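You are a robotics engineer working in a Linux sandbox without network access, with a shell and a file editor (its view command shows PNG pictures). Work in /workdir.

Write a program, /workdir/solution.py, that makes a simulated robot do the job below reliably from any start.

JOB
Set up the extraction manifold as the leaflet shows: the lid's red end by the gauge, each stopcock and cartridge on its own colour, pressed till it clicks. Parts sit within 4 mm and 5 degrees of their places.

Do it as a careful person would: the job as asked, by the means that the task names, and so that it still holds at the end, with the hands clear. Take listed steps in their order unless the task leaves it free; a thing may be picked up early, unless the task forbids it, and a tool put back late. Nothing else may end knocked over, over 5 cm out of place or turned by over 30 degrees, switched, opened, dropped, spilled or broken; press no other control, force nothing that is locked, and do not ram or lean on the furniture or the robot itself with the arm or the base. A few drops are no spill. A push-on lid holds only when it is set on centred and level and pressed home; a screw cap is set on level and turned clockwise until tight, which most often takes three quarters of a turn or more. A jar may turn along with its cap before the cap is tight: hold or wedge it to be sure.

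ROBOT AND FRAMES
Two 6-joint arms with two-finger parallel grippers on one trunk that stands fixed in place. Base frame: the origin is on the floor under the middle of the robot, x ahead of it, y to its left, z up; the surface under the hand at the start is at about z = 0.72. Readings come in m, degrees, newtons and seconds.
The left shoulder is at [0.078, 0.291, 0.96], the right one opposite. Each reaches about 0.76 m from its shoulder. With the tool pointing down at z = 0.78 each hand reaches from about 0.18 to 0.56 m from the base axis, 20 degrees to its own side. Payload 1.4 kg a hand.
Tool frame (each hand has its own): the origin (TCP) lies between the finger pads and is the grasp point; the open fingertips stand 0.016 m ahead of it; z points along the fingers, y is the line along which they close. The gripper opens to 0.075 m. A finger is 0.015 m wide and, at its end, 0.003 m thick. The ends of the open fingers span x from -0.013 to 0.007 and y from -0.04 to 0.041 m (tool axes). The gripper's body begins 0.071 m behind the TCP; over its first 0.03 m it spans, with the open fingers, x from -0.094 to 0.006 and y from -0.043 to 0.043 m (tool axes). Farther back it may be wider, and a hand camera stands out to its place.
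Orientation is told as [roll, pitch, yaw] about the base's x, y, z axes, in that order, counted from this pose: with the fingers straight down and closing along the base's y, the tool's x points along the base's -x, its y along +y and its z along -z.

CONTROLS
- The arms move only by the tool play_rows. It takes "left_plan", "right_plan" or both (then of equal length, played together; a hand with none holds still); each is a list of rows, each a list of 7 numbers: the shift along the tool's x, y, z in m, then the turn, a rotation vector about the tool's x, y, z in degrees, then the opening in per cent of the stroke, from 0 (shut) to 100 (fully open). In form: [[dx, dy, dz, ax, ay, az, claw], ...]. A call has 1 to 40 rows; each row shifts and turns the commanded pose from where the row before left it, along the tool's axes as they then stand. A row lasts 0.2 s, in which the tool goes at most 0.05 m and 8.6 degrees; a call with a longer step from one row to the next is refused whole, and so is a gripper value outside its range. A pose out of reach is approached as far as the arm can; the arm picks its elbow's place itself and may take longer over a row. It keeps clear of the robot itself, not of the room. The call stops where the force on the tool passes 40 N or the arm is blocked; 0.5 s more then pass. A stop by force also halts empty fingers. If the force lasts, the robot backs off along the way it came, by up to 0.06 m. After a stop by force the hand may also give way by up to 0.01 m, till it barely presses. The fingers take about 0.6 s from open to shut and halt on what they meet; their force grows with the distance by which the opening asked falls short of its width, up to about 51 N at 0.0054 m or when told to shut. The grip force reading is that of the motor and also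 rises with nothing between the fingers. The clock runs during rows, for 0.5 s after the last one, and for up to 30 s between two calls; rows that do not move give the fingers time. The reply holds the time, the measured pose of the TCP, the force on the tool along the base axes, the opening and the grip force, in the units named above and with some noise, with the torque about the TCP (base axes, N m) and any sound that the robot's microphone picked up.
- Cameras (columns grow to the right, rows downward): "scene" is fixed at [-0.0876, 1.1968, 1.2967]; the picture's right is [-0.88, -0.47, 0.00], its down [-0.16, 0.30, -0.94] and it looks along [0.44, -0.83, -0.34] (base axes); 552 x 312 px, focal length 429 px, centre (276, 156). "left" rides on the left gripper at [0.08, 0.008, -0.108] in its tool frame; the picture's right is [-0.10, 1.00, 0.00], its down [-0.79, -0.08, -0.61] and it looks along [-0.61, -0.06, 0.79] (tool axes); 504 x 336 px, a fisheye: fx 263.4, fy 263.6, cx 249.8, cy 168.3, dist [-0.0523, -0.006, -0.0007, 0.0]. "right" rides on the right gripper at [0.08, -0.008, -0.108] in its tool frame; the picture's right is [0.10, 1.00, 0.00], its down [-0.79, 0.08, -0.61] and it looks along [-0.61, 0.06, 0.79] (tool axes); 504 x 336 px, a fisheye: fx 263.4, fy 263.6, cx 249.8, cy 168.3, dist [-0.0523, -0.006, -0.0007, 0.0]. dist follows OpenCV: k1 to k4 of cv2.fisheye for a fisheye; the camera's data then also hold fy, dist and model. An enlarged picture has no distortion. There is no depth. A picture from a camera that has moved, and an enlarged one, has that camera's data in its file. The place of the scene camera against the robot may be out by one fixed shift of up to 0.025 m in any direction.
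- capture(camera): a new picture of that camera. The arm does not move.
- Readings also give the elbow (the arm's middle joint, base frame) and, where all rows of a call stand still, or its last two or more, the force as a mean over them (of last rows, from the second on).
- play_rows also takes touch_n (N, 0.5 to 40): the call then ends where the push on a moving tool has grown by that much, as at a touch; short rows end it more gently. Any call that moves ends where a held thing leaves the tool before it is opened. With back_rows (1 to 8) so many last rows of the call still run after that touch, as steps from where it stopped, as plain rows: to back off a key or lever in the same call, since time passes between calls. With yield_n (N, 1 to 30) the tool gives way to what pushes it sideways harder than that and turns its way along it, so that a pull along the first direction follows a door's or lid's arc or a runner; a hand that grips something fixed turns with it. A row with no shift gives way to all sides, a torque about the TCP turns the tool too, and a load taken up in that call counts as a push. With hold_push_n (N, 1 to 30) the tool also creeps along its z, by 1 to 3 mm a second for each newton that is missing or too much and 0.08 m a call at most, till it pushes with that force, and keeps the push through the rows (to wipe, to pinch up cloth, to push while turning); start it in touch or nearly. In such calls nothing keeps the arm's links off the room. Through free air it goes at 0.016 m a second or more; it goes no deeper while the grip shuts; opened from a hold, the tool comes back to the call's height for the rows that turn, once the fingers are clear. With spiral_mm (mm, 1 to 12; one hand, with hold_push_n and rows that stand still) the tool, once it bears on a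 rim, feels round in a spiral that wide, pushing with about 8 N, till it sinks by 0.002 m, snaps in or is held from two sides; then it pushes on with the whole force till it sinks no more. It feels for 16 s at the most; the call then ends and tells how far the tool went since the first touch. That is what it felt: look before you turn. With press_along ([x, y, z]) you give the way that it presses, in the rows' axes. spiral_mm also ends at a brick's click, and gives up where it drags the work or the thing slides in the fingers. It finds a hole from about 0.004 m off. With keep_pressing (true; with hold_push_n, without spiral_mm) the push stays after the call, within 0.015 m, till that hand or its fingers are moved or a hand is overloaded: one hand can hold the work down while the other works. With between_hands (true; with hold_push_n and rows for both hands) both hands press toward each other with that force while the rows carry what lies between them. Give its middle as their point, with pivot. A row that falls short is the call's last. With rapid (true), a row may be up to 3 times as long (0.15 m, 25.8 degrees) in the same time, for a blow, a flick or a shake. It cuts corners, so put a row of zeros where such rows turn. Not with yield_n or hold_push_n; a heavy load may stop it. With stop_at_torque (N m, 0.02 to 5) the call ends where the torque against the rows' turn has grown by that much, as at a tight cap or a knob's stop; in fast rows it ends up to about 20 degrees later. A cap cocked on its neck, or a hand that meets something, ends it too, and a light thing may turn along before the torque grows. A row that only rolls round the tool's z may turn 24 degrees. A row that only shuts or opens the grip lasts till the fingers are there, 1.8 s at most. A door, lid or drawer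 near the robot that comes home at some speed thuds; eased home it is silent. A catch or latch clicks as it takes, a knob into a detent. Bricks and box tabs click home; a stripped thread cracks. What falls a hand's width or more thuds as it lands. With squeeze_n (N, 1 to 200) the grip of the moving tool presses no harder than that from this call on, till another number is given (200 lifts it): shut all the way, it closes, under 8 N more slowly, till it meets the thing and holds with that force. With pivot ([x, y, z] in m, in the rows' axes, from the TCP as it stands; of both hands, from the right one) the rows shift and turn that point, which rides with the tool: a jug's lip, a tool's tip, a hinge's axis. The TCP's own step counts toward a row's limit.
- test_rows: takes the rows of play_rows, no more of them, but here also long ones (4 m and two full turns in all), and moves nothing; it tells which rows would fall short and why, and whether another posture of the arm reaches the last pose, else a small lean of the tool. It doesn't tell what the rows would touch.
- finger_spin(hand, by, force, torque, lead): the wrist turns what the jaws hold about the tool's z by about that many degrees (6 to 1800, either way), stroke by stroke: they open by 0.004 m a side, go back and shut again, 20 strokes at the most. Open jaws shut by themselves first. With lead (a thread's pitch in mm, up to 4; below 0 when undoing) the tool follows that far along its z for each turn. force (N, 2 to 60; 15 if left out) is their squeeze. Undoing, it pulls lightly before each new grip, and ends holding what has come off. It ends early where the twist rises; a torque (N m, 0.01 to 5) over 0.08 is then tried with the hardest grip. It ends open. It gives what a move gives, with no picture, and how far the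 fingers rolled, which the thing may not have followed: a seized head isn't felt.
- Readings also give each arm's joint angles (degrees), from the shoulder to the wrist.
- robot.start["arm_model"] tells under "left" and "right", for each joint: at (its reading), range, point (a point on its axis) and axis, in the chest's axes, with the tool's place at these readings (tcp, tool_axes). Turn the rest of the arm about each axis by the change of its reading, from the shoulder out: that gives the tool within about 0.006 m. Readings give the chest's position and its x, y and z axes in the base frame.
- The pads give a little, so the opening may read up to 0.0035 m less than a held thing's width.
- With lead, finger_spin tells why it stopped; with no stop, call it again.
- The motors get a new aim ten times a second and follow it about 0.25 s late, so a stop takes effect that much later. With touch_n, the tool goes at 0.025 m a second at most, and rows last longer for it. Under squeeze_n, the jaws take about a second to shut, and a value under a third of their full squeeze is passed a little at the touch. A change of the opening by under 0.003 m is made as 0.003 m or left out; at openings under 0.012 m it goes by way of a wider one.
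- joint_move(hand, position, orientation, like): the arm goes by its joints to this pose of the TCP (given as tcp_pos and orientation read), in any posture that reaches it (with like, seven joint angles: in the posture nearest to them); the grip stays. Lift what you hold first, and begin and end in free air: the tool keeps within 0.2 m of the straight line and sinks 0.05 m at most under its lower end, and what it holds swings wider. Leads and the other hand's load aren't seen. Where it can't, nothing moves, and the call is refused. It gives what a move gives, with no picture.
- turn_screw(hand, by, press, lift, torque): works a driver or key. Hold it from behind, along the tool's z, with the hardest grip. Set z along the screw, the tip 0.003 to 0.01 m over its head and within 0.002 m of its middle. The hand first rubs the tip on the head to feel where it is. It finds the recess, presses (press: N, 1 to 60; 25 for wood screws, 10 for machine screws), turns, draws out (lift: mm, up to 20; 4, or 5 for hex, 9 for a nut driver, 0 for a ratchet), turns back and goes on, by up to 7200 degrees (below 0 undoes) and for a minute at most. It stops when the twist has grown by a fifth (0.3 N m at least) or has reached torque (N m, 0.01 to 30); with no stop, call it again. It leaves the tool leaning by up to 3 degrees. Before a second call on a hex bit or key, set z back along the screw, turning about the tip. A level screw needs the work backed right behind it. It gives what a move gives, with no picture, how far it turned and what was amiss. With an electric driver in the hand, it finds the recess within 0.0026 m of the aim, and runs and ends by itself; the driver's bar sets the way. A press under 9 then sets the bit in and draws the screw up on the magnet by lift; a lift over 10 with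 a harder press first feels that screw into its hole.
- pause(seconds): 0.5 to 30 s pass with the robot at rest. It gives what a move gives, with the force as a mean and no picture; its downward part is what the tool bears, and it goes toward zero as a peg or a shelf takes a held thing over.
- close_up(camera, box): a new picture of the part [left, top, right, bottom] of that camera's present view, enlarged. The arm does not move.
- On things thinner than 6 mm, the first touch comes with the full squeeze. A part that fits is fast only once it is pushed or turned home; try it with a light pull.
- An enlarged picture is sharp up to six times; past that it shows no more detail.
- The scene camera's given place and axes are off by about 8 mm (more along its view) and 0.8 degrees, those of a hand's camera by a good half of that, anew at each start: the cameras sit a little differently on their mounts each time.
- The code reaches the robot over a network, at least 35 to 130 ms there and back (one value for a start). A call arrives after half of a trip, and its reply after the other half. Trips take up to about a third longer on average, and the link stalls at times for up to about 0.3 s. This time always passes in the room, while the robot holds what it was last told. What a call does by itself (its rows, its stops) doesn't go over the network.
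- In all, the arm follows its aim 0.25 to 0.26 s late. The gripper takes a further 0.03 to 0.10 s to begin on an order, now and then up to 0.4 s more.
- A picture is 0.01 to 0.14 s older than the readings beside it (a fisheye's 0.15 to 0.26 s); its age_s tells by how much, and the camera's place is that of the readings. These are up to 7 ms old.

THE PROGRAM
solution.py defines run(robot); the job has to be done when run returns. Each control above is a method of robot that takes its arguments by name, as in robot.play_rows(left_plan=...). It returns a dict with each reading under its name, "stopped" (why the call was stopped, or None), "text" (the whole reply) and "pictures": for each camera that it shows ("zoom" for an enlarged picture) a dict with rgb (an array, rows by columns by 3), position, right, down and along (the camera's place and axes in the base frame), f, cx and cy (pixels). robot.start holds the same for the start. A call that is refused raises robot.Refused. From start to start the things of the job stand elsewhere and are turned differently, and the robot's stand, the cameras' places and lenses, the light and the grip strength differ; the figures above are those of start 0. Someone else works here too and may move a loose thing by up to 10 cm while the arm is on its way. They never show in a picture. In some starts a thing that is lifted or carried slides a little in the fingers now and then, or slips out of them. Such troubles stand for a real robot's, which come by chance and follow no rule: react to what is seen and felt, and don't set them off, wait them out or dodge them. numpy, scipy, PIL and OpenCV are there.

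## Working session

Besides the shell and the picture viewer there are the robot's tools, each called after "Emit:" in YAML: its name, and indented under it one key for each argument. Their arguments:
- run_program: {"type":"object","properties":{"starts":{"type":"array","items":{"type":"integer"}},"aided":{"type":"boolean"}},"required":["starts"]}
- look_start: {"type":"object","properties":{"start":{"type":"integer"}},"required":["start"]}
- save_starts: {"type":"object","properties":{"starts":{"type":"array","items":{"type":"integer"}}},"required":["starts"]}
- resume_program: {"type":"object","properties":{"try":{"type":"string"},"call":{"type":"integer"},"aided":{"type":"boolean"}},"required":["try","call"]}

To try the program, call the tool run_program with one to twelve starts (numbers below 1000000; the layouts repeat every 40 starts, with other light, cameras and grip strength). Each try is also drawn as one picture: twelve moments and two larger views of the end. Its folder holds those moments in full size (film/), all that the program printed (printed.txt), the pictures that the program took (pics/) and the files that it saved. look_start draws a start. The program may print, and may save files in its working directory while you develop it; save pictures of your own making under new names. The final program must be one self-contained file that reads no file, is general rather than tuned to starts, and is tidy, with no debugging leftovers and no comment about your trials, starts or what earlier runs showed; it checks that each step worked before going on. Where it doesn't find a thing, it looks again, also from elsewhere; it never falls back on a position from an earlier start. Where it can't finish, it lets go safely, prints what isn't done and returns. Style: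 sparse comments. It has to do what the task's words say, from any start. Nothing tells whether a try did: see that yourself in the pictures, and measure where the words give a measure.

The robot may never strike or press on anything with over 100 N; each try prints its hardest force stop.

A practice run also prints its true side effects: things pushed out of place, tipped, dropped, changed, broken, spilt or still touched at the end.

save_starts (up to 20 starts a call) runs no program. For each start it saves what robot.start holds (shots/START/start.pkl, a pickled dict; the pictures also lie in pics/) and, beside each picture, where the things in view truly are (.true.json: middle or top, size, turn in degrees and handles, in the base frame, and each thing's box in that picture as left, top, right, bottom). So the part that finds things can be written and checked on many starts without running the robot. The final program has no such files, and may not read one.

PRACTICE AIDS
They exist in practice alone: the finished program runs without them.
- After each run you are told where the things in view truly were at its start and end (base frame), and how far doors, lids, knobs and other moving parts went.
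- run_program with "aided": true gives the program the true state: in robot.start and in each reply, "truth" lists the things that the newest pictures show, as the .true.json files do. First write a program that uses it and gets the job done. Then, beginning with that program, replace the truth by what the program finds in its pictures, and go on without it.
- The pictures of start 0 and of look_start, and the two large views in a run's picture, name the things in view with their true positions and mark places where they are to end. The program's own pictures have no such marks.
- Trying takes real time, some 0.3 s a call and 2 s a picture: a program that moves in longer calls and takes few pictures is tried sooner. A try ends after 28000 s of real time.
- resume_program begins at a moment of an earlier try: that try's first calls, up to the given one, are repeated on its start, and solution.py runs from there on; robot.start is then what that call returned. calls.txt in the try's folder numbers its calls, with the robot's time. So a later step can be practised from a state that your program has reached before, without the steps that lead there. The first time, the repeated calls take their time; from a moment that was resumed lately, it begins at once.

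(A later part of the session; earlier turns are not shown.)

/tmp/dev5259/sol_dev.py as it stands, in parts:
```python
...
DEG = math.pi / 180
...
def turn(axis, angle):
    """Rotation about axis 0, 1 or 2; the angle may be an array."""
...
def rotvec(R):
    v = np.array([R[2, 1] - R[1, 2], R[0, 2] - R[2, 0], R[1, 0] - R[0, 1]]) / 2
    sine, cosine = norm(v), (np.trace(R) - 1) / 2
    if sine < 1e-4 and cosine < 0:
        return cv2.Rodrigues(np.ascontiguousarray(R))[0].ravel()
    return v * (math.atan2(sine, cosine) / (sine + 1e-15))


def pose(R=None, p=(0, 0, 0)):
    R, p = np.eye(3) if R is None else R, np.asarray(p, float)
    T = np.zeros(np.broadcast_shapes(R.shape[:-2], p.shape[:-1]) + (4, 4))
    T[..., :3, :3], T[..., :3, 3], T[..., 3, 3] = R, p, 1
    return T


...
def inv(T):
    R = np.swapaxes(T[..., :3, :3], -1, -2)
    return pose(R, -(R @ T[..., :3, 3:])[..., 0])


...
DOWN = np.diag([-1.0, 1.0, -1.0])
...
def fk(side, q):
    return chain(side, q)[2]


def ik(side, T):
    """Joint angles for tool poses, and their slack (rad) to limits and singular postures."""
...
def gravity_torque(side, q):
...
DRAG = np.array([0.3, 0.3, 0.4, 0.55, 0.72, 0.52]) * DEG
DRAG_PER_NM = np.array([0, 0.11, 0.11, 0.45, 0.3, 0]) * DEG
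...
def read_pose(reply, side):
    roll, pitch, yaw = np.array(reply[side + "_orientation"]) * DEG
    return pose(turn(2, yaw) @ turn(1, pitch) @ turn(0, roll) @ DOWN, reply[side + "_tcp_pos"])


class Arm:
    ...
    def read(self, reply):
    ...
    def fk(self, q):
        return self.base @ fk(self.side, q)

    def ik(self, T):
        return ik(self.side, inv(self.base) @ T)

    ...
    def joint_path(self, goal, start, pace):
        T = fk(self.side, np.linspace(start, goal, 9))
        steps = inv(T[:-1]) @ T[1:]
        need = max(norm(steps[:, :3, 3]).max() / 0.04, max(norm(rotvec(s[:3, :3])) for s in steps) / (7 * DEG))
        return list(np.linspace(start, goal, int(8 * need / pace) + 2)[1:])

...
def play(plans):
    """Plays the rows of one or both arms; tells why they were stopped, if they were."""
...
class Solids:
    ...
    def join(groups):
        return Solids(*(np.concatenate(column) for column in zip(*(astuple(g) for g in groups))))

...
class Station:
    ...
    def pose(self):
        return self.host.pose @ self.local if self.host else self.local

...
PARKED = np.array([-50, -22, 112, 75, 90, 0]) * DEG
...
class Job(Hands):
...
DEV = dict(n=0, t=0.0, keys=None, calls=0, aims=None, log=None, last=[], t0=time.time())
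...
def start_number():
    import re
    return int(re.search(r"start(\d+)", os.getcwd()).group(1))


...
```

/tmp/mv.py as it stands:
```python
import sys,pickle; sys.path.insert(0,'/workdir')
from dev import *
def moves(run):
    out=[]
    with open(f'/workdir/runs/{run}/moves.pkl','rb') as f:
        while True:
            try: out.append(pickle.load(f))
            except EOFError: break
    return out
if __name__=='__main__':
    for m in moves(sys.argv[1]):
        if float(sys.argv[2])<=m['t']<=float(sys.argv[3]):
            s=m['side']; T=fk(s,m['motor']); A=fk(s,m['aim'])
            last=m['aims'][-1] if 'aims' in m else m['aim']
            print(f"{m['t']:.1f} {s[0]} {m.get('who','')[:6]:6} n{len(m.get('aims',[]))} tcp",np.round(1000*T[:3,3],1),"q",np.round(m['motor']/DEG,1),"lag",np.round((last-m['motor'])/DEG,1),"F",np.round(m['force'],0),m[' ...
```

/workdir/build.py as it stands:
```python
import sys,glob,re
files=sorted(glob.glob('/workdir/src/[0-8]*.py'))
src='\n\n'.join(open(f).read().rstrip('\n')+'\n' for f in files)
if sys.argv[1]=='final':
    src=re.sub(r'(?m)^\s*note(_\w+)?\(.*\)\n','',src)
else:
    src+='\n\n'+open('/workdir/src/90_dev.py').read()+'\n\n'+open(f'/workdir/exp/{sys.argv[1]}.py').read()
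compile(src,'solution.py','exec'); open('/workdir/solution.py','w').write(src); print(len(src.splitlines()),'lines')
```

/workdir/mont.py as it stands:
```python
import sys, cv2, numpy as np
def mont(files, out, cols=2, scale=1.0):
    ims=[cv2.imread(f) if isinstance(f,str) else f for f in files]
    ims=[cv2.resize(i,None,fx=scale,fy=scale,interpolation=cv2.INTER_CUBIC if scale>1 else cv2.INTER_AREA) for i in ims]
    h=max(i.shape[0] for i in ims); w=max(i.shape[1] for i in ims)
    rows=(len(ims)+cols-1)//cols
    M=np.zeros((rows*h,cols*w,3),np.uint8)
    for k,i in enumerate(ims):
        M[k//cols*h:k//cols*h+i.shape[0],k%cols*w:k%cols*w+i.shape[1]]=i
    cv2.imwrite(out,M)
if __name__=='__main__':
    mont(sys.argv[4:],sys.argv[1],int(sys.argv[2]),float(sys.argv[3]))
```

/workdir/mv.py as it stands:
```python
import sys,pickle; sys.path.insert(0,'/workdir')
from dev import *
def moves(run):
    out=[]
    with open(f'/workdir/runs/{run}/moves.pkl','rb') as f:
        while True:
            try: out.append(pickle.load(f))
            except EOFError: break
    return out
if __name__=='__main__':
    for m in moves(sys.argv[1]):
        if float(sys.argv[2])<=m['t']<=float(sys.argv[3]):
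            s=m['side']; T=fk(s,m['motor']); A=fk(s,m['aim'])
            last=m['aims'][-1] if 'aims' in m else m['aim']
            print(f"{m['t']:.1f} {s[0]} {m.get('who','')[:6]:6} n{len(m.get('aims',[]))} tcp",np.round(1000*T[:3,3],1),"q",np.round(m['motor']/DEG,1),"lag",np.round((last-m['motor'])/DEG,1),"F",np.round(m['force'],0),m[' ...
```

```bash
cd /workdir; cat > t54.py <<'EOF'
from mv import *
run,side=sys.argv[1:3]
ms=[m for m in moves(run) if m['side']==side]
for a,b in zip(ms,ms[1:]):
    d=b['motor']-a['motor']
    if (abs(d).max()>3*DEG and 'who' not in b or b['stopped']) and float(sys.argv[3])<b['t']<float(sys.argv[4]):
        way=b['way']; g=gravity_torque(side,b['motor'])
        e=(b['aim']-b['motor']-way*(DRAG+DRAG_PER_NM*abs(g)))/DEG
        print(f"{b['t']:.0f}",'W' if b['weight'] else ' ',np.round(b['motor']/DEG).astype(int),' '.join(f"{x:5.1f}{'+' if w>0 else '-'}" if abs(k)>.5*DEG else '   .  ' for x,w,k in zip(e,way,d)),(b['stopped'] or '')[:30])
EOF
python3 t54.py 013_start10 right 0 500 | head -50;  python3 t54.py 013_start0 left 0 700 | head -60
```

```text
8   [-41  19  99  54  55  70]   0.1+  -0.1+  -0.4-   0.1-  -0.1-  -0.1+ 
11   [-28   6 116  36  61 108]   0.2+  -0.2-  -0.2+   0.3-   0.2+   0.1+ 
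14   [-29 -25 145  40  60 106]   0.2-   0.2-  -0.1+  -0.9+  -0.1-   0.3- 
20   [  5   0 100  71  88 -15]   0.3+  -0.1+  -0.4-   0.3+  -0.0+   0.0- 
24   [  23   18   91   54   99 -104]   0.1+  -0.6+   0.1-  -0.1-  -0.0+   0.1- 
30   [  45   25   96   60  130 -107]  -0.1+  -0.4+  -0.2+   0.4+   0.0+   0.1- 
33   [ 57 -10 141  19 134 -69]   0.2+  -0.0-  -0.2+  -0.3-   0.2+   0.3+ 
36   [ 50  20  99  45 115 -10]  -0.1-  -0.5+   0.1-  -0.1+   0.1-   0.1+ 
39   [ 57  47  48  80 123  31]  -0.1+  -0.2+  -0.6-   0.3+  -0.2+  -0.1+ 
93   [ 47  28  72  41  74 -54]  -0.2-  -0.0-  -0.4+   0.3-  -0.4-  -0.4- 
125   [ 25 -22 111  72  90   3]  -0.4-  -0.5-   0.2+   0.2+  -0.2+  -0.2+ 
132   [ 48  12 137 -28  71 100]  -0.0+  -0.3+   0.1+  -0.1-  -0.1-   0.2+ 
186   [ 25 -22 112  72  91   3]  -0.4-   0.1-  -0.8-   0.7+  -0.4+  -0.5- 
246   [ 50  15 103  12  78 -77]  -0.2+  -1.2+  -0.7-   1.3-   0.3-  -1.2- 
274   [ 20  22 130  28  90  82]  -1.0-  -1.8+  -0.4+   0.6-   0.1+  -1.0+ 
297   [ 52  53  87 -49  78   2]  -0.5+  -1.8+   0.6+   0.5-  -0.0-  -0.7- 
318   [52 62 54  6 98 74]  -0.3+  -1.8+   1.1-  -1.1+  -0.7+  -0.5+ stopped in row 14 (right hand)
332   [ 63  44  93  46 101 -52]   0.2+  -0.4+  -1.0+  -0.8+  -0.8+   3.0- 
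352   [ 39  39 112  24  80  99]   0.8-  -1.2+   2.2+  -4.0-  -0.8-   3.7+ 
364   [  1 -18 106  73  91   1]  -1.6-  -4.3-   5.1+  -0.9+  -1.4+   1.2- 
377   [ 33  38 110  32  63  96]   0.8+  -1.5+   3.2+  -5.7-  -1.3-   4.3+ 
380   [  1 -18 107  73  91   0]  -1.4-  -4.2-   4.7+  -0.5+  -1.5+   1.3- 
391   [ 33  37 112  28  63  96]   0.9+  -1.5+   2.7+  -5.2-  -1.3-   4.3+ 
396   [  2 -18 105  73  91   0]  -1.7-  -4.4-   6.3-  -0.8+  -1.4+   1.2- 
422   [  41   19   88   32   60 -100]  -0.1+  -2.8+   4.2-  -4.8-   1.1-   2.8- 
427   [ 24 -19 108  73  90  -2]   1.0-  -3.5-   3.8+  -1.2+  -0.4+   4.0+ 
451   [ 43  20  87  30  62 -98]  -0.1+  -2.1+   3.0-  -3.8-   0.9-   2.7- 
487   [ 24 -20 107  75  91  -1]   1.2-  -2.4-   4.1+  -3.4+  -1.4+   3.0+ 
8   [ 50  20 100  45 115 -10]   0.0-  -0.1-  -0.2+   0.1-  -0.1-  -0.1- 
11   [ 57 -11 141  19 134 -69]   0.1+   0.2-  -0.4+   0.0-   0.4+   0.1- 
15   [  45   25   96   61  130 -107]   0.0-  -0.0+  -0.4-   0.0+   0.0-   0.1- 
20   [  23   17   91   54   99 -104]   0.1-   0.0-  -0.1-   0.1-  -0.2-  -0.0+ 
25   [  5   0 100  72  88 -15]   0.0-   0.2-  -0.2+  -0.1+  -0.0-   0.1+ 
31   [-29 -25 144  39  60 106]   0.2-  -0.3-   0.2+  -0.4-   0.1-   0.6+ 
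34   [-28   6 115  36  61 108]   0.1+  -0.3+   0.1-   0.2-  -0.1+   0.3+ 
38   [-41  19  99  55  55  70]   0.2-   0.1+  -0.3-   0.0+  -0.3-   0.0- 
41   [-50   0 105  68  70   0]   0.1-  -0.1-  -0.1+  -0.0+  -0.1+  -0.1- 
56   [ -3  49  66  60 110  76]  -0.4+  -0.3+  -0.5-   0.7-   0.2+   0.4+ 
76 W [19 42 59 58 96 17]  -0.1+  -1.3+  -0.2-  -0.9-   0.0-  -0.2- 
102   [ 10  20 106  54  90  -4]   0.1-  -0.1-  -0.0+  -0.4+   0.2-   0.0- 
115   [19 43 63 73 89 32]  -0.1+  -0.7+   0.4-   0.7-   0.2-   0.3+ 
126   [22 41 65 71 91  5]   0.1+  -0.2-  -0.1+   0.1-   0.2+   0.1- 
148   [  2   3 126  35  90  -4]  -0.0-   0.1-  -0.5+   0.3-  -0.0-  -0.0- 
162   [21 35 76 54 91 -3]  -0.2+  -0.7+  -0.2-  -0.1+   0.1+  -0.0+ 
169   [19 40 68 54 89 -5]   0.2-  -0.3+  -0.7-    .     0.2-   0.0- 
171   [20 42 65 57 90 -4]    .    -0.4+  -0.3-   0.0+   0.0+  -0.0+ 
201   [ 25 -23 112  74  90  -2]   0.2+   0.1-  -0.1+  -0.1+    .     0.1+ 
223   [  18   46   52   86   69 -104]   0.0-  -0.7+  -0.0-   0.0+  -0.2-  -0.2- 
239 W [19 41 68 49 96 18]    .    -2.2+  -0.9+  -1.4-  -0.0+  -0.1+ 
289   [ 25 -22 112  74  90  -3]   0.2+  -0.1-  -0.1+  -0.0+   0.1-   0.1- 
299   [ 24 -16 114  43  96 -30]  -0.0-  -0.3+  -0.1+  -0.1-   0.0+  -0.0- 
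331   [ 52  41  85  25  74 -29]  -1.3+   0.5+  -0.4-   0.2-   0.3-  -0.8+ 
348   [ 50  40  84  27  74 -30]    .     1.4-   0.2-  -0.4+   0.4+  -0.6+ 
350   [ 49  46  75  39  65 -53]  -0.7-   0.4+   0.7-  -0.9+   0.5-  -0.5- 
367   [ 22  34  72  43 106  15]  -0.4-   0.8-   0.3+  -1.1-   0.6+  -0.5+ 
399   [37 36 89 25 90  0]  -1.1+   0.2+   0.2+  -1.0-   0.5-  -0.9- 
414   [20 25 73 50 94  2]  -0.2-  -0.4+   0.6-  -1.3+   0.5+  -0.5+ 
436   [20 24 86 35 94  3]    .      .    -1.1+   0.9-  -0.7+  -0.5+ stopped in row 2 (left hand): 
443   [ -2  59  45  79  64 106]  -0.0+  -0.6+  -0.5-   0.3-  -0.3-  -0.1+ 
447   [ 0 46 64 73 68 12]  -0.0+  -0.0-  -0.1+  -0.0-  -0.2+  -0.3- 
454   [-16  63  38  76  61 108]   0.2-  -0.3+  -0.1-  -0.3+  -0.3-   0.1+ 
457   [-21  49  64  68  59  37]  -0.1-  -0.2-  -0.1+  -0.2-  -0.5-  -0.2- 
460   [  0  36  79  52  78 107]  -0.3+  -0.0-  -0.3+   0.1-  -0.1+   0.0+ 
471   [ 1 30 85 50 53 78]  -0.0+   0.3-  -0.4+   0.2-  -0.5-  -0.2- 
477   [-24  40  80  82  68  99]   0.1-  -0.2+  -0.0-  -0.3+  -0.3+  -0.0+ 
481   [-23   8 119  59  69   4]  -0.0+   0.4-  -0.3+   0.0-  -0.3+  -0.4- 
502   [ -13   47   63   50  104 -116]  -0.0+  -0.3+   0.0-   0.2-   0.2+  -0.2- 
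505   [-19  43  63  62  95 -60]   0.0-   0.1-    .    -0.2+   0.0-   0.0+ 
509   [  10   51   73   52  134 -112]  -0.3+  -0.4+   0.1+  -0.6-   0.2+  -0.5- 
523   [-20  38  75  74 107 -93]   0.3-   0.4-  -0.7+   0.1+  -0.2-   0.0+ 
527   [-39  12 106  58  88 -37]   0.1-   0.3-  -0.3+  -0.3-   0.1-   0.1+ 
532   [-26  18  98  64  96  96]   0.0+  -0.1+  -0.0-  -0.4+  -0.1+   0.1+ 
564   [ -2  58  46  79  64 107]  -0.5+   0.2+  -1.2-   0.6+  -0.5-  -0.2+ 
568   [ 0 46 64 74 68 13]   0.0+   0.0-  -0.3+  -0.1-  -0.2+  -0.2- 
572   [ 25  53  43  85  94 103]  -0.4+  -0.7+   0.6-  -0.5+  -0.1+  -0.0+ 
576   [-17  63  39  75  61 108]   0.6-  -0.4+  -0.8-   0.8-  -0.1-  -0.2+ 
580   [-21  49  64  68  59  37]  -0.0-   0.2-  -0.4+   0.0-  -0.5-  -0.3- 
583   [  0  36  79  53  77 107]  -0.3+   0.1-  -0.1+  -0.1-  -0.1+  -0.1+ 
592   [  37   62   34   64  104 -112]  -0.2+  -0.4+   1.0-   0.3-   0.1+  -0.1- 
595   [ 39  61  31  79 106 -78]  -0.1+   0.8-   0.1-   0.6+   0.2+   0.1+ 
598   [  58   71   34   73  133 -109]  -0.4+  -0.0+  -1.5+   0.5-   0.5+  -0.0- 
603   [  10   31   83   78   93 -110]   0.4-  -0.1+  -0.6+   0.2-   0.1-   0.2- 
607   [  5  -2 122  56  88 -22]   0.1-   0.3-  -0.2+  -0.3-   0.2-  -0.1+ 
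612   [ 17  11 108  63  94 109]  -0.0+  -0.1+  -0.2-  -0.1+   0.0+   0.1+ 
620   [  49   30   85   60   99 -114]  -0.1+  -0.4+   0.2-  -0.3-   0.2+  -0.2- 
624   [ 42  21  95  60  88 -16]  -0.1-   0.1-  -0.0+  -0.3-   0.3-   0.1+ 
629   [ 50  35  74  73  94 112]  -0.0+  -0.0+  -0.3-   0.1+   0.2+   0.3+ 
636   [ -13   47   64   50  104 -116]   0.0-  -0.0+  -1.3-   0.5-  -0.1-  -0.1- 
```

```bash
cd /workdir; head -5 runs/013_start0/calls.txt | cut -c1-200; python3 mont.py v/a.png 3 1.0 runs/013_start0/f045_sight0.jpg runs/013_start0/f045_sight1.jpg runs/013_start0/f044_hold0.jpg runs/013_start0/f046_sight0.jpg runs/013_start0/f046_sight1.jpg runs/013_start0/f047_sight0.jpg; python3 mv.py 013_start0 418 437 | sed 's/  */ /g' | cut -c1-150; grep -h -A12 "out of reach" runs/013_start2/log.txt | head -5 | cut -c1-250
```

```text
1 0.8 s joint_move
2 1.6 s joint_move
3 4.7 s play_rows
4 4.8 s capture
5 4.9 s capture
418.5 r n0 tcp [470.8 12.4 967.6] q [ 19.4 32.8 101.2 -2.2 37.2 100.9] lag [-0.4 0.5 -0.4 -4.2 -1.5 1.8] F [-6. -1. 0.] 0.075 
420.3 l nudge n2 tcp [506.7 143.1 997. ] q [20.1 25. 73.2 49.6 92.8 2.4] lag [-0.4 0.9 -0.3 -1.7 -0.1 -0.1] F [-6. 2. -4.] 0.0195 
421.3 l nudge n2 tcp [507.4 143. 997.5] q [20.2 25. 73.1 49.5 93. 2.4] lag [-0.5 0.9 -0.2 -1.9 1.4 -0.1] F [-4. 2. -2.] 0.0195 
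422.4 l nudge n2 tcp [508.6 144.1 997.7] q [20.1 25. 73.1 49.3 93.4 2.5] lag [-0.4 0.9 -0.2 -1.7 1.3 -0.2] F [-3. 1. -2.] 0.0195 
424.2 l follow n6 tcp [509.2 142.8 979.6] q [20.2 27.3 73.2 49.3 93.4 2.4] lag [-0.5 2. -0.1 -1.1 0.8 -0.2] F [-7. 2. -1.] 0.0195 
425.5 l follow n3 tcp [516.5 139.4 977.4] q [20.3 27.2 74.4 46.1 93.2 2.5] lag [-0.5 1.2 1.9 -0.1 0.8 -0.4] F [ 4. -2. 5.] 0.0193 
427.0 l follow n4 tcp [515.8 140.4 989.5] q [20.2 25.8 74.3 46.3 93.2 2.4] lag [-0.3 -1.2 1.1 -0.5 0.6 -0.3] F [ 3. -1. -0.] 0.0193 
428.8 l nudge n2 tcp [513.7 140.7 981.8] q [20.2 25.6 76.2 45. 93.2 2.5] lag [-0.4 -1. 1.9 -2.4 0.6 0.1] F [ 6. -3. 2.] 0.0193 
429.9 l nudge n2 tcp [515.4 139.7 979.1] q [20.2 24.9 78.3 42.4 93.1 2.2] lag [-0.4 -0.3 2.1 -1.9 0.7 -1.2] F [ 6. -2. 4.] 0.0192 
430.9 l nudge n2 tcp [519.5 138.4 977.6] q [20.2 24.4 80. 39.6 93. 2.2] lag [-0.4 0.2 1.9 -0.3 1.3 -1.2] F [ 4. -3. 5.] 0.019 
431.9 l nudge n2 tcp [520.1 137.4 976.4] q [20.3 24.1 81. 38.3 92.9 1.9] lag [-0.4 0.5 2.6 0.9 1.4 -1.5] F [ 6. -3. 5.] 0.019 
433.1 l nudge n2 tcp [519. 137.8 976.5] q [20.3 23.8 81.4 38.1 92.9 1.6] lag [-0.5 0.8 2.2 2.8 1.8 -1.2] F [ 5. -1. 5.] 0.019 
435.6 l nudge n2 tcp [514.5 139.9 956.8] q [20.4 23.7 85.6 35. 93.6 3.2] lag [-0.5 0.9 1.5 -2. 1.4 -0.1] F [0. 0. 0.] 0.0 stopped in
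[309] SAYS left hand out of reach, approached as far as the arm can: row 18 (row 18: the arm would meet the other arm; short by 0.006 m and 0.0 degrees)
[309] arrived [ 0.21 -0.7  -0.91  2.69  0.11  0.22]
[309] travel right 31 [ 22.94  15.34 143.83  19.05 109.64 -96.99]
[316] arrived [ 0.34 -0.44 -0.17  0.54 -0.07  0.32]
[316] fit28 spot yellow stopcock q0.85 [ 2.24 -0.12  0.13] [-1.21  2.05 -0.49]
```

View /workdir/v/a.png

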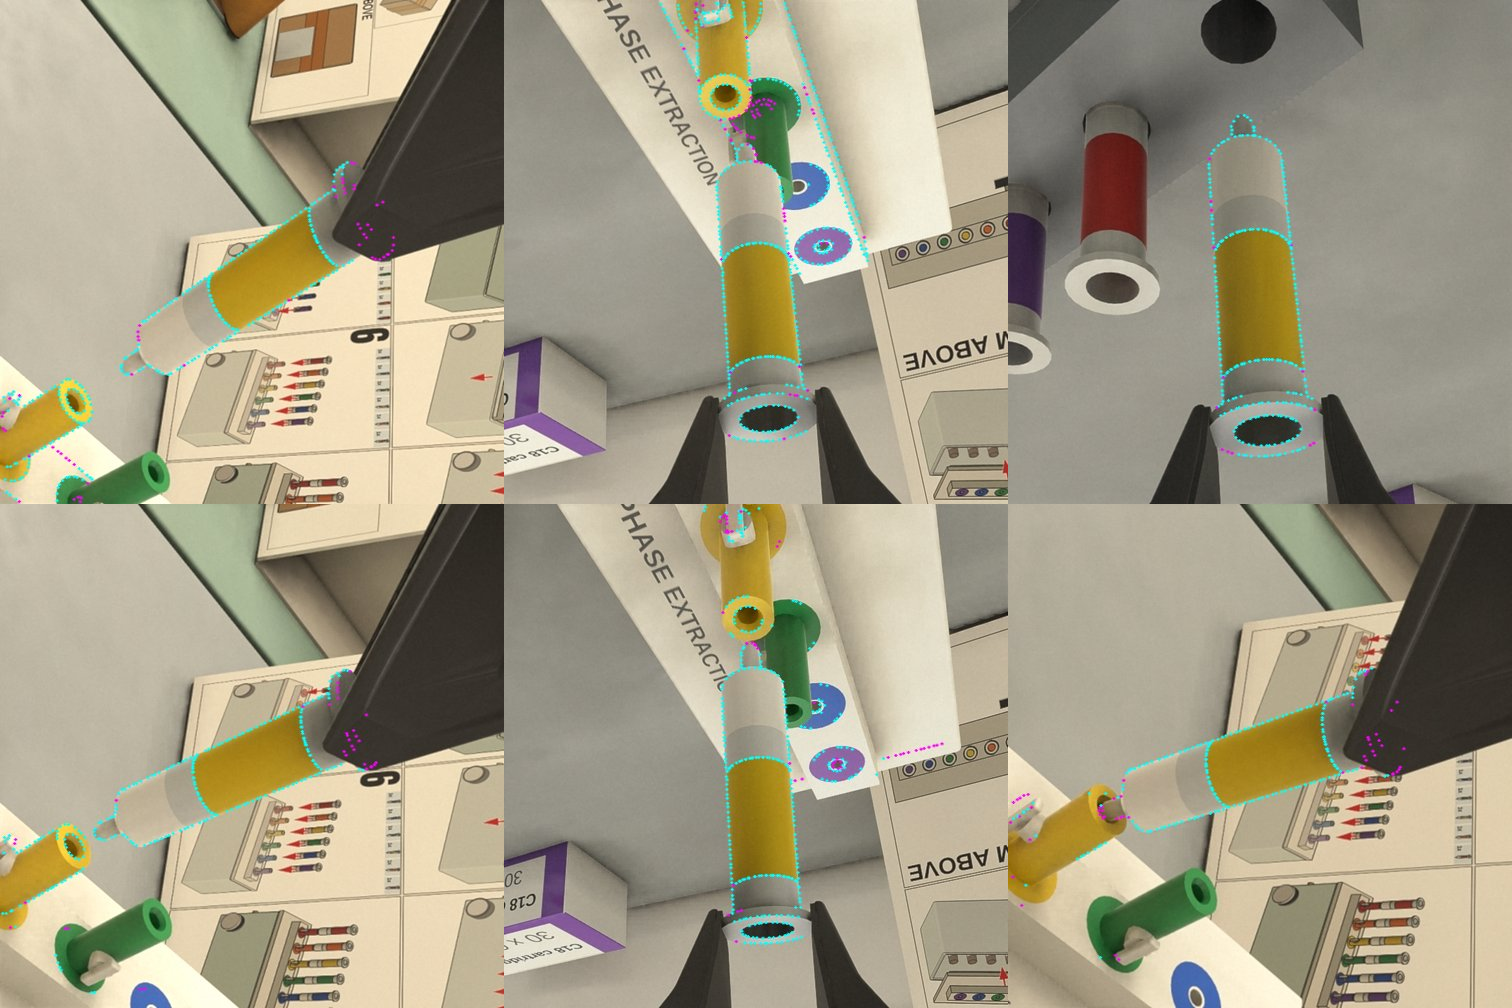

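```bash
cd /workdir; grep -h "out of reach" runs/013_start*/log.txt | sed 's/.*SAYS//; s/approached as far as the arm can//; s/row [0-9]*//g; s/short by.*//' | sort | uniq -c | cut -c1-200; grep -h "out of reach" runs/013_start*/log.txt | head -0; for s in 2 7 10; do grep -m2 -B1 "out of reach" runs/013_start$s/log.txt | cut -c1-220; done
```

```text
      1  left hand out of reach, :  (: the arm would meet the other arm; 
      5  left hand out of reach, :  (: the arm would meet the robot's body; 
      2  right hand out of reach, :  (: joint 3 at its end (1 is at the shoulder); 
      4  right hand out of reach, :  (: joint 4 at its end (1 is at the shoulder); 
     26  right hand out of reach, :  (: the arm would meet the robot's body; 
[302] travel left 19 [  0. -22. 112.  75.  90.   0.]
[309] SAYS left hand out of reach, approached as far as the arm can: row 18 (row 18: the arm would meet the other arm; short by 0.006 m and 0.0 degrees)
--
[376] travel right 27 [ 67.12  31.5  117.17  30.63 109.46 -86.09]
[384] SAYS right hand out of reach, approached as far as the arm can: row 24 (row 24: the arm would meet the robot's body; short by 0.016 m and 0.0 degrees)
[620] travel left 32 [-52.83  -0.73 154.06   2.63  74.87 -17.31]
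[627] SAYS left hand out of reach, approached as far as the arm can: row 31 (row 31: the arm would meet the robot's body; short by 0.02 m and 4.0 degrees)
[469] press 14 [ 1.6  -1.53  1.25]
[472] SAYS left hand out of reach, approached as far as the arm can: row 5 (row 5: the arm would meet the robot's body; short by 0.026 m and 5.0 degrees)
--
[472] press 20 [ 1.04 -1.27  1.56]
[476] SAYS left hand out of reach, approached as far as the arm can: row 4 (row 4: the arm would meet the robot's body; short by 0.025 m and 5.0 degrees)
```

```bash
cd /workdir; cat > exp/d.py <<'EOF'
def run(robot):
    job = Job(robot)
    rng = np.random.default_rng(start_number())
    for arm in job.arms:
        r = robot.joint_move(hand=arm.side, position=robot.start[arm.side + "_tcp_pos"], orientation=robot.start[arm.side + "_orientation"])
        arm.read(r); arm.aim_pose = read_pose(robot.start, arm.side); arm.aim = ik(arm.side, arm.aim_pose)[0]
    print(r["text"][:300])
    s = start_number()
    arm, other = job.arms[s % 2], job.arms[1 - s % 2]
    spot = PARKED if s < 2 else np.array([(0, -22, 112, 75, 90, 0), (25, -22, 112, 75, 90, 0), (22, 37, 73, 43, 106, 17), (40, 40, 90, -20, 70, 0)][(s - 2) // 2]) * DEG
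    DEV['log'] = open("log.txt", "w")
    play({arm: arm.rows(arm.joint_path(np.array([-10, -10, 110, 70, 90, 0]) * DEG, arm.aim, 1))})
    play({other: other.rows(other.joint_path(spot, other.aim, 1))})
    out, home, home_pose = [], arm.aim.copy(), arm.aim_pose.copy()
    while len(out) < (260 if s < 2 else 120):
        p = rng.uniform((0.2, -0.4, 0.73), (0.42 if s < 2 else 0.6, 0.4, 1.0))
        R = turn(2, rng.uniform(-math.pi, math.pi)) @ turn(1, rng.uniform(0, 80) * DEG) @ turn(2, rng.uniform(-math.pi, math.pi)) @ DOWN
        q, slack = ik(arm.side, pose(R, p))
        if slack < 3 * DEG:
            continue
        path = np.linspace(home, q, 31)[1:]
        T = fk(arm.side, np.r_[[home], path])
        steps = inv(T[:-1]) @ T[1:]
        rows = [[*t[:3, 3].tolist(), *(rotvec(t[:3, :3]) / DEG).tolist(), 100] for t in steps]
        try:
            r = robot.test_rows(**{arm.side + "_plan": rows})
        except robot.Refused as e:
            r = dict(text="REFUSED " + str(e))
        out.append(dict(side=arm.side, path=path, text=r["text"], other=other.aim, other_motor=other.motor))
    pickle.dump(out, open("tests.pkl", "wb"))
    print(list(r.keys()))
EOF
python3 build.py d
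```

```text
2551 lines
```

Emit:
run_program:
  starts: [0,1,2,3,4,6,7,8]

```text
start 0: the program ran to its end; ended at 37 s after 264 calls; force stops 0; side effects: none; picture: runs/014_start0/film.png
truly, at the start (base frame, m): vacuum tank middle [0.518, 0.132, 0.779], turned 0.0 degrees; vial carrier middle [0.533, 0.354, 0.753], turned -98.0 degrees; collection vial middle [0.32, 0.447, 0.773], turned -79.0 degrees; collection vial middle [0.328, 0.408, 0.773], turned -79.0 degrees; collection vial middle [0.335, 0.369, 0.773], turned -79.0 degrees; collection vial middle [0.343, 0.329, 0.773], turned -79.0 degrees; collection vial middle [0.351, 0.29, 0.773], turned -79.0 degrees; collection vial middle [0.358, 0.251, 0.773], turned -79.0 degrees; manifold lid middle [0.638, -0.128, 0.736], turned 140.0 degrees; red stopcock middle [0.407, -0.112, 0.728], turned -39.0 degrees; orange stopcock middle [0.329, 0.094, 0.728], turned -88.0 degrees; yellow stopcock middle [0.386, -0.321, 0.728], turned 159.0 degrees; green stopcock middle [0.365, -0.105, 0.749], turned -90.0 degrees; blue stopcock middle [0.302, -0.007, 0.728], turned 24.0 degrees; purple stopcock middle [0.413, -0.228, 0.728], turned -49.0 degrees; red cartridge middle [0.468, -0.028, 0.763], turned -89.0 degrees
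truly, at the end (base frame, m): vacuum tank middle [0.518, 0.132, 0.779], turned 0.0 degrees; vial carrier middle [0.533, 0.354, 0.753], turned -98.0 degrees; collection vial middle [0.32, 0.447, 0.773], turned -79.0 degrees; collection vial middle [0.328, 0.408, 0.773], turned -79.0 degrees; collection vial middle [0.335, 0.369, 0.773], turned -79.0 degrees; collection vial middle [0.343, 0.329, 0.773], turned -79.0 degrees; collection vial middle [0.351, 0.29, 0.773], turned -79.0 degrees; collection vial middle [0.358, 0.251, 0.773], turned -79.0 degrees; manifold lid middle [0.638, -0.128, 0.736], turned 140.0 degrees; red stopcock middle [0.407, -0.112, 0.728], turned -39.0 degrees; orange stopcock middle [0.329, 0.094, 0.728], turned -88.0 degrees; yellow stopcock middle [0.386, -0.321, 0.728], turned 159.0 degrees; green stopcock middle [0.365, -0.105, 0.749], turned -90.0 degrees; blue stopcock middle [0.302, -0.007, 0.728], turned 24.0 degrees; purple stopcock middle [0.413, -0.228, 0.728], turned -49.0 degrees; red cartridge middle [0.468, -0.028, 0.763], turned -89.0 degrees
time_s: 1.6
left_tcp_pos: [0.2899, 0.1636, 0.9781]
left_orientation: [-0.7, 0.2, -0.2]
left_ft_force: [-0.4, 0.2, 0.4]
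left_ft_torque: [-0.07, -0.01, -0.05]
left_finger_gap: 0.075
left_gripper_force: 0.0
left_joint angles: [26.1, 7.3, 0.0, 97.3, 75.3, 89.3, 25.9]
left_elbow: [0.1081, 0.276, 1.2221]

['stopped', 'text', 'every row is in reach', 'pictures']

start 1: the program ran to its end; ended at 18 s after 264 calls; force stops 0; side effects: none; picture: runs/014_start1/film.png
truly, at the start (base frame, m): vacuum tank middle [0.473, 0.193, 0.779], turned -180.0 degrees; vial carrier middle [0.553, 0.501, 0.753], turned 106.0 degrees; collection vial middle [0.425, 0.564, 0.773], turned -107.0 degrees; collection vial middle [0.414, 0.525, 0.773], turned -107.0 degrees; collection vial middle [0.402, 0.487, 0.773], turned -107.0 degrees; collection vial middle [0.391, 0.449, 0.773], turned -107.0 degrees; collection vial middle [0.379, 0.41, 0.773], turned -107.0 degrees; collection vial middle [0.368, 0.372, 0.773], turned -107.0 degrees; manifold lid middle [0.682, -0.005, 0.736], turned -91.0 degrees; red stopcock middle [0.28, -0.011, 0.728], turned -67.0 degrees; orange stopcock middle [0.292, 0.133, 0.728], turned -108.0 degrees; yellow stopcock middle [0.305, -0.068, 0.728], turned 48.0 degrees; green stopcock middle [0.33, -0.006, 0.728], turned 140.0 degrees; blue stopcock middle [0.299, 0.077, 0.726], turned 27.0 degrees; purple stopcock middle [0.286, -0.156, 0.726], turned 38.0 degrees; red cartridge middle [0.471, 0.001, 0.763], turned -88.0 degrees
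truly, at the end (base frame, m): vacuum tank middle [0.473, 0.193, 0.779], turned -180.0 degrees; vial carrier middle [0.553, 0.501, 0.753], turned 106.0 degrees; collection vial middle [0.425, 0.564, 0.773], turned -107.0 degrees; collection vial middle [0.414, 0.525, 0.773], turned -107.0 degrees; collection vial middle [0.402, 0.487, 0.773], turned -107.0 degrees; collection vial middle [0.391, 0.449, 0.773], turned -107.0 degrees; collection vial middle [0.379, 0.41, 0.773], turned -107.0 degrees; collection vial middle [0.368, 0.372, 0.773], turned -107.0 degrees; manifold lid middle [0.682, -0.005, 0.736], turned -91.0 degrees; red stopcock middle [0.28, -0.011, 0.728], turned -67.0 degrees; orange stopcock middle [0.292, 0.133, 0.728], turned -108.0 degrees; yellow stopcock middle [0.305, -0.068, 0.728], turned 48.0 degrees; green stopcock middle [0.33, -0.006, 0.728], turned 140.0 degrees; blue stopcock middle [0.299, 0.077, 0.726], turned 27.0 degrees; purple stopcock middle [0.286, -0.156, 0.726], turned 38.0 degrees; red cartridge middle [0.471, 0.001, 0.763], turned -88.0 degrees
time_s: 1.5
left_tcp_pos: [0.331, 0.2189, 0.9989]
left_orientation: [0.5, -0.3, -0.1]
left_ft_force: [-0.1, 0.2, -0.1]
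left_ft_torque: [0.01, 0.01, -0.02]
left_finger_gap: 0.075
left_gripper_force: 0.1
left_joint angles: [14.7, 11.6, 0.0, 87.4, 80.8, 90.6, 14.6]
left_elbow: [0.131, 0.2811, 1.2191]
r
['stopped', 'text', 'right hand would fall short', 'pictures']

start 2: the program ran to its end; ended at 12 s after 124 calls; force stops 0; side effects: none; picture: runs/014_start2/film.png
truly, at the start (base frame, m): vacuum tank middle [0.429, 0.156, 0.779], turned 175.0 degrees; vial carrier middle [0.544, 0.439, 0.753], turned 88.0 degrees; collection vial middle [0.347, 0.463, 0.773], turned -59.0 degrees; collection vial middle [0.367, 0.428, 0.773], turned -59.0 degrees; collection vial middle [0.387, 0.394, 0.773], turned -59.0 degrees; collection vial middle [0.408, 0.36, 0.773], turned -59.0 degrees; collection vial middle [0.428, 0.325, 0.773], turned -59.0 degrees; collection vial middle [0.449, 0.291, 0.773], turned -59.0 degrees; manifold lid middle [0.64, -0.184, 0.736], turned -168.0 degrees; red stopcock middle [0.365, -0.145, 0.749], turned -90.0 degrees; orange stopcock middle [0.308, 0.046, 0.728], turned -74.0 degrees; yellow stopcock middle [0.334, -0.31, 0.728], turned 29.0 degrees; green stopcock middle [0.297, -0.037, 0.728], turned 64.0 degrees; blue stopcock middle [0.365, -0.065, 0.749], turned -90.0 degrees; purple stopcock middle [0.316, -0.223, 0.728], turned -61.0 degrees; red cartridge middle [0.474, -0.084, 0.763], turned -93.0 degrees
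truly, at the end (base frame, m): vacuum tank middle [0.429, 0.156, 0.779], turned 175.0 degrees; vial carrier middle [0.544, 0.439, 0.753], turned 88.0 degrees; collection vial middle [0.347, 0.463, 0.773], turned -59.0 degrees; collection vial middle [0.367, 0.428, 0.773], turned -59.0 degrees; collection vial middle [0.387, 0.394, 0.773], turned -59.0 degrees; collection vial middle [0.408, 0.36, 0.773], turned -59.0 degrees; collection vial middle [0.428, 0.325, 0.773], turned -59.0 degrees; collection vial middle [0.449, 0.291, 0.773], turned -59.0 degrees; manifold lid middle [0.64, -0.184, 0.736], turned -168.0 degrees; red stopcock middle [0.365, -0.145, 0.749], turned -90.0 degrees; orange stopcock middle [0.308, 0.046, 0.728], turned -74.0 degrees; yellow stopcock middle [0.334, -0.31, 0.728], turned 29.0 degrees; green stopcock middle [0.297, -0.037, 0.728], turned 64.0 degrees; blue stopcock middle [0.365, -0.065, 0.749], turned -90.0 degrees; purple stopcock middle [0.316, -0.223, 0.728], turned -61.0 degrees; red cartridge middle [0.474, -0.084, 0.763], turned -93.0 degrees
time_s: 1.5
left_tcp_pos: [0.3134, 0.1143, 0.979]
left_orientation: [-0.2, -0.4, -0.7]
left_ft_force: [-0.2, -0.2, 0.1]
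left_ft_torque: [-0.04, 0.03, 0.05]
left_finger_gap: 0.0749
left_gripper_force: 0.0
left_joint angles: [32.0, 16.9, 0.0, 85.3, 77.4, 90.0, 31.3]
left_elbow: [0.1419, 0.2488, 1.2133
['stopped', 'text', 'every row is in reach', 'pictures']

start 3: the program ran to its end; ended at 22 s after 124 calls; force stops 0; side effects: none; picture: runs/014_start3/film.png
truly, at the start (base frame, m): vacuum tank middle [0.44, 0.241, 0.779], turned 162.0 degrees; vial carrier middle [0.544, 0.522, 0.753], turned -90.0 degrees; collection vial middle [0.421, 0.654, 0.773], turned -94.0 degrees; collection vial middle [0.418, 0.614, 0.773], turned -94.0 degrees; collection vial middle [0.415, 0.574, 0.773], turned -94.0 degrees; collection vial middle [0.412, 0.534, 0.773], turned -94.0 degrees; collection vial middle [0.41, 0.494, 0.773], turned -94.0 degrees; collection vial middle [0.407, 0.454, 0.773], turned -94.0 degrees; manifold lid middle [0.647, -0.073, 0.736], turned -8.0 degrees; red stopcock middle [0.32, -0.039, 0.728], turned 124.0 degrees; orange stopcock middle [0.327, 0.106, 0.728], turned -20.0 degrees; yellow stopcock middle [0.364, -0.187, 0.728], turned 87.0 degrees; green stopcock middle [0.403, -0.012, 0.728], turned -169.0 degrees; blue stopcock middle [0.308, 0.027, 0.726], turned -52.0 degrees; purple stopcock middle [0.307, -0.137, 0.726], turned 49.0 degrees; red cartridge middle [0.428, 0.037, 0.729], turned -83.0 degrees
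truly, at the end (base frame, m): vacuum tank middle [0.44, 0.241, 0.779], turned 162.0 degrees; vial carrier middle [0.544, 0.522, 0.753], turned -90.0 degrees; collection vial middle [0.421, 0.654, 0.773], turned -94.0 degrees; collection vial middle [0.418, 0.614, 0.773], turned -94.0 degrees; collection vial middle [0.415, 0.574, 0.773], turned -94.0 degrees; collection vial middle [0.412, 0.534, 0.773], turned -94.0 degrees; collection vial middle [0.41, 0.494, 0.773], turned -94.0 degrees; collection vial middle [0.407, 0.454, 0.773], turned -94.0 degrees; manifold lid middle [0.647, -0.073, 0.736], turned -8.0 degrees; red stopcock middle [0.32, -0.039, 0.728], turned 124.0 degrees; orange stopcock middle [0.327, 0.106, 0.728], turned -20.0 degrees; yellow stopcock middle [0.364, -0.187, 0.728], turned 87.0 degrees; green stopcock middle [0.403, -0.012, 0.728], turned -169.0 degrees; blue stopcock middle [0.308, 0.027, 0.726], turned -52.0 degrees; purple stopcock middle [0.307, -0.137, 0.726], turned 49.0 degrees; red cartridge middle [0.428, 0.037, 0.729], turned -83.0 degrees
time_s: 1.6
left_tcp_pos: [0.2926, 0.2686, 1.0282]
left_orientation: [0.5, -0.4, -0.2]
left_ft_force: [0.9, -0.5, 0.3]
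left_ft_torque: [-0.01, -0.02, 0.06]
left_finger_gap: 0.075
left_gripper_force: 0.0
left_joint angles: [6.9, 2.0, 0.0, 91.6, 86.2, 90.6, 6.7]
left_elbow: [0.089, 0.297, 1.2239]
righ
['stopped', 'text', 'every row is in reach', 'pictures']

start 4: the program ran to its end; ended at 15 s after 124 calls; force stops 0; side effects: none; picture: runs/014_start4/film.png
truly, at the start (base frame, m): vacuum tank middle [0.474, 0.153, 0.779], turned 177.0 degrees; vial carrier middle [0.554, 0.471, 0.753], turned -104.0 degrees; collection vial middle [0.417, 0.496, 0.773], turned -107.0 degrees; collection vial middle [0.405, 0.458, 0.773], turned -107.0 degrees; collection vial middle [0.393, 0.42, 0.773], turned -107.0 degrees; collection vial middle [0.381, 0.382, 0.773], turned -107.0 degrees; collection vial middle [0.369, 0.343, 0.773], turned -107.0 degrees; collection vial middle [0.358, 0.305, 0.773], turned -107.0 degrees; manifold lid middle [0.659, -0.153, 0.736], turned 4.0 degrees; red stopcock middle [0.329, -0.2, 0.726], turned -44.0 degrees; orange stopcock middle [0.401, -0.059, 0.726], turned -169.0 degrees; yellow stopcock middle [0.357, -0.303, 0.728], turned -83.0 degrees; green stopcock middle [0.384, 0.022, 0.728], turned -18.0 degrees; blue stopcock middle [0.303, 0.025, 0.726], turned 128.0 degrees; purple stopcock middle [0.365, -0.185, 0.749], turned -90.0 degrees; red cartridge middle [0.463, -0.085, 0.763], turned -90.0 degrees
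truly, at the end (base frame, m): vacuum tank middle [0.474, 0.153, 0.779], turned 177.0 degrees; vial carrier middle [0.554, 0.471, 0.753], turned -104.0 degrees; collection vial middle [0.417, 0.496, 0.773], turned -107.0 degrees; collection vial middle [0.405, 0.458, 0.773], turned -107.0 degrees; collection vial middle [0.393, 0.42, 0.773], turned -107.0 degrees; collection vial middle [0.381, 0.382, 0.773], turned -107.0 degrees; collection vial middle [0.369, 0.343, 0.773], turned -107.0 degrees; collection vial middle [0.358, 0.305, 0.773], turned -107.0 degrees; manifold lid middle [0.659, -0.153, 0.736], turned 4.0 degrees; red stopcock middle [0.329, -0.2, 0.726], turned -44.0 degrees; orange stopcock middle [0.401, -0.059, 0.726], turned -169.0 degrees; yellow stopcock middle [0.357, -0.303, 0.728], turned -83.0 degrees; green stopcock middle [0.384, 0.022, 0.728], turned -18.0 degrees; blue stopcock middle [0.303, 0.025, 0.726], turned 128.0 degrees; purple stopcock middle [0.365, -0.185, 0.749], turned -90.0 degrees; red cartridge middle [0.463, -0.085, 0.763], turned -90.0 degrees
time_s: 1.6
left_tcp_pos: [0.2504, 0.1101, 1.0265]
left_orientation: [-0.1, -0.3, -0.6]
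left_ft_force: [-0.6, -0.4, 0.1]
left_ft_torque: [0.0, -0.01, 0.03]
left_finger_gap: 0.0752
left_gripper_force: 0.2
left_joint angles: [39.2, 7.1, 0.0, 86.4, 86.2, 90.2, 38.5]
left_elbow: [0.101, 0.2671, 1.2222]

['stopped', 'text', 'every row is in reach', 'pictures']

start 6: the program ran to its end; ended at 14 s after 124 calls; force stops 0; side effects: none; picture: runs/014_start6/film.png
truly, at the start (base frame, m): vacuum tank middle [0.562, 0.094, 0.779], turned 91.0 degrees; vial carrier middle [0.586, 0.396, 0.753], turned 97.0 degrees; collection vial middle [0.395, 0.442, 0.773], turned -78.0 degrees; collection vial middle [0.404, 0.403, 0.773], turned -78.0 degrees; collection vial middle [0.412, 0.364, 0.773], turned -78.0 degrees; collection vial middle [0.421, 0.325, 0.773], turned -78.0 degrees; collection vial middle [0.429, 0.286, 0.773], turned -78.0 degrees; collection vial middle [0.437, 0.246, 0.773], turned -78.0 degrees; manifold lid middle [0.659, -0.206, 0.736], turned -99.0 degrees; red stopcock middle [0.356, -0.187, 0.728], turned -43.0 degrees; orange stopcock middle [0.367, 0.038, 0.726], turned -68.0 degrees; yellow stopcock middle [0.356, -0.311, 0.728], turned 110.0 degrees; green stopcock middle [0.415, -0.155, 0.749], turned -90.0 degrees; blue stopcock middle [0.415, -0.115, 0.749], turned -90.0 degrees; purple stopcock middle [0.405, -0.303, 0.726], turned 86.0 degrees; red cartridge middle [0.52, -0.12, 0.763], turned -87.0 degrees
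truly, at the end (base frame, m): vacuum tank middle [0.562, 0.094, 0.779], turned 91.0 degrees; vial carrier middle [0.586, 0.396, 0.753], turned 97.0 degrees; collection vial middle [0.395, 0.442, 0.773], turned -78.0 degrees; collection vial middle [0.404, 0.403, 0.773], turned -78.0 degrees; collection vial middle [0.412, 0.364, 0.773], turned -78.0 degrees; collection vial middle [0.421, 0.325, 0.773], turned -78.0 degrees; collection vial middle [0.429, 0.286, 0.773], turned -78.0 degrees; collection vial middle [0.437, 0.246, 0.773], turned -78.0 degrees; manifold lid middle [0.659, -0.206, 0.736], turned -99.0 degrees; red stopcock middle [0.356, -0.187, 0.728], turned -43.0 degrees; orange stopcock middle [0.367, 0.038, 0.726], turned -68.0 degrees; yellow stopcock middle [0.356, -0.311, 0.728], turned 110.0 degrees; green stopcock middle [0.415, -0.155, 0.749], turned -90.0 degrees; blue stopcock middle [0.415, -0.115, 0.749], turned -90.0 degrees; purple stopcock middle [0.405, -0.303, 0.726], turned 86.0 degrees; red cartridge middle [0.52, -0.12, 0.763], turned -87.0 degrees
time_s: 2.0
left_tcp_pos: [0.272, 0.4508, 1.0059]
left_orientation: [0.5, 0.3, 0.4]
left_ft_force: [1.4, 1.1, 0.4]
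left_ft_torque: [0.0, -0.02, 0.01]
left_finger_gap: 0.075
left_gripper_force: 0.1
left_joint angles: [-30.2, 5.6, 0.0, 92.9, 81.5, 90.6, -29.8]
left_elbow: [0.1, 0.323, 1.2229]
right_tc
['stopped', 'text', 'every row is in reach', 'pictures']

start 7: the program ran to its end; ended at 16 s after 124 calls; force stops 0; side effects: none; picture: runs/014_start7/film.png
truly, at the start (base frame, m): vacuum tank middle [0.448, 0.201, 0.779], turned 1.0 degrees; vial carrier middle [0.564, 0.427, 0.753], turned -96.0 degrees; collection vial middle [0.426, 0.541, 0.773], turned -92.0 degrees; collection vial middle [0.424, 0.501, 0.773], turned -92.0 degrees; collection vial middle [0.423, 0.462, 0.773], turned -92.0 degrees; collection vial middle [0.421, 0.422, 0.773], turned -92.0 degrees; collection vial middle [0.419, 0.382, 0.773], turned -92.0 degrees; collection vial middle [0.417, 0.342, 0.773], turned -92.0 degrees; manifold lid middle [0.652, -0.129, 0.736], turned -155.0 degrees; red stopcock middle [0.294, -0.15, 0.728], turned -27.0 degrees; orange stopcock middle [0.403, 0.041, 0.726], turned -46.0 degrees; yellow stopcock middle [0.336, -0.248, 0.726], turned -126.0 degrees; green stopcock middle [0.365, -0.105, 0.749], turned -90.0 degrees; blue stopcock middle [0.505, 0.046, 0.728], turned 44.0 degrees; purple stopcock middle [0.365, -0.185, 0.749], turned -90.0 degrees; red cartridge middle [0.48, -0.052, 0.763], turned -90.0 degrees
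truly, at the end (base frame, m): vacuum tank middle [0.448, 0.201, 0.779], turned 1.0 degrees; vial carrier middle [0.564, 0.427, 0.753], turned -96.0 degrees; collection vial middle [0.426, 0.541, 0.773], turned -92.0 degrees; collection vial middle [0.424, 0.501, 0.773], turned -92.0 degrees; collection vial middle [0.423, 0.462, 0.773], turned -92.0 degrees; collection vial middle [0.421, 0.422, 0.773], turned -92.0 degrees; collection vial middle [0.419, 0.382, 0.773], turned -92.0 degrees; collection vial middle [0.417, 0.342, 0.773], turned -92.0 degrees; manifold lid middle [0.652, -0.129, 0.736], turned -155.0 degrees; red stopcock middle [0.294, -0.15, 0.728], turned -27.0 degrees; orange stopcock middle [0.403, 0.041, 0.726], turned -46.0 degrees; yellow stopcock middle [0.336, -0.248, 0.726], turned -126.0 degrees; green stopcock middle [0.365, -0.105, 0.749], turned -90.0 degrees; blue stopcock middle [0.505, 0.046, 0.728], turned 44.0 degrees; purple stopcock middle [0.365, -0.185, 0.749], turned -90.0 degrees; red cartridge middle [0.48, -0.052, 0.763], turned -90.0 degrees
time_s: 1.6
left_tcp_pos: [0.2916, 0.1605, 0.9785]
left_orientation: [-0.7, 0.3, -0.1]
left_ft_force: [0.2, 1.5, 0.1]
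left_ft_torque: [0.0, 0.01, 0.05]
left_finger_gap: 0.0749
left_gripper_force: 0.0
left_joint angles: [26.4, 7.9, 0.0, 96.5, 75.5, 89.2, 26.3]
left_elbow: [0.111, 0.275, 1.221]
right_
['stopped', 'text', 'every row is in reach', 'pictures']

start 8: the program ran to its end; ended at 13 s after 124 calls; force stops 0; side effects: none; picture: runs/014_start8/film.png
truly, at the start (base frame, m): vacuum tank middle [0.597, -0.048, 0.779], turned 94.0 degrees; vial carrier middle [0.56, 0.324, 0.753], turned 16.0 degrees; collection vial middle [0.376, 0.308, 0.773], turned -89.0 degrees; collection vial middle [0.377, 0.268, 0.773], turned -89.0 degrees; collection vial middle [0.378, 0.228, 0.773], turned -89.0 degrees; collection vial middle [0.378, 0.188, 0.773], turned -89.0 degrees; collection vial middle [0.379, 0.148, 0.773], turned -89.0 degrees; collection vial middle [0.379, 0.108, 0.773], turned -89.0 degrees; manifold lid middle [0.7, -0.388, 0.736], turned -85.0 degrees; red stopcock middle [0.368, -0.349, 0.728], turned -34.0 degrees; orange stopcock middle [0.383, -0.158, 0.728], turned -61.0 degrees; yellow stopcock middle [0.415, -0.425, 0.749], turned -90.0 degrees; green stopcock middle [0.372, -0.309, 0.728], turned -48.0 degrees; blue stopcock middle [0.345, -0.263, 0.728], turned 74.0 degrees; purple stopcock middle [0.363, -0.47, 0.726], turned 35.0 degrees; red cartridge middle [0.516, -0.273, 0.763], turned -96.0 degrees
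truly, at the end (base frame, m): vacuum tank middle [0.597, -0.048, 0.779], turned 94.0 degrees; vial carrier middle [0.56, 0.324, 0.753], turned 16.0 degrees; collection vial middle [0.376, 0.308, 0.773], turned -89.0 degrees; collection vial middle [0.377, 0.268, 0.773], turned -89.0 degrees; collection vial middle [0.378, 0.228, 0.773], turned -89.0 degrees; collection vial middle [0.378, 0.188, 0.773], turned -89.0 degrees; collection vial middle [0.379, 0.148, 0.773], turned -89.0 degrees; collection vial middle [0.379, 0.108, 0.773], turned -89.0 degrees; manifold lid middle [0.7, -0.388, 0.736], turned -85.0 degrees; red stopcock middle [0.368, -0.349, 0.728], turned -34.0 degrees; orange stopcock middle [0.383, -0.158, 0.728], turned -61.0 degrees; yellow stopcock middle [0.415, -0.425, 0.749], turned -90.0 degrees; green stopcock middle [0.372, -0.309, 0.728], turned -48.0 degrees; blue stopcock middle [0.345, -0.263, 0.728], turned 74.0 degrees; purple stopcock middle [0.363, -0.47, 0.726], turned 35.0 degrees; red cartridge middle [0.516, -0.273, 0.763], turned -96.0 degrees
time_s: 1.5
left_tcp_pos: [0.2727, 0.0269, 0.9801]
left_orientation: [-0.1, -0.8, -0.7]
left_ft_force: [0.7, -1.3, -0.1]
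left_ft_torque: [0.01, -0.04, -0.01]
left_finger_gap: 0.075
left_gripper_force: 0.1
left_joint angles: [47.1, 22.5, 0.0, 77.4, 79.5, 90.5, 46.4]
left_elbow: [0.1422, 0.2118, 1.203
['stopped', 'text', 'every row is in reach', 'pictures']
```

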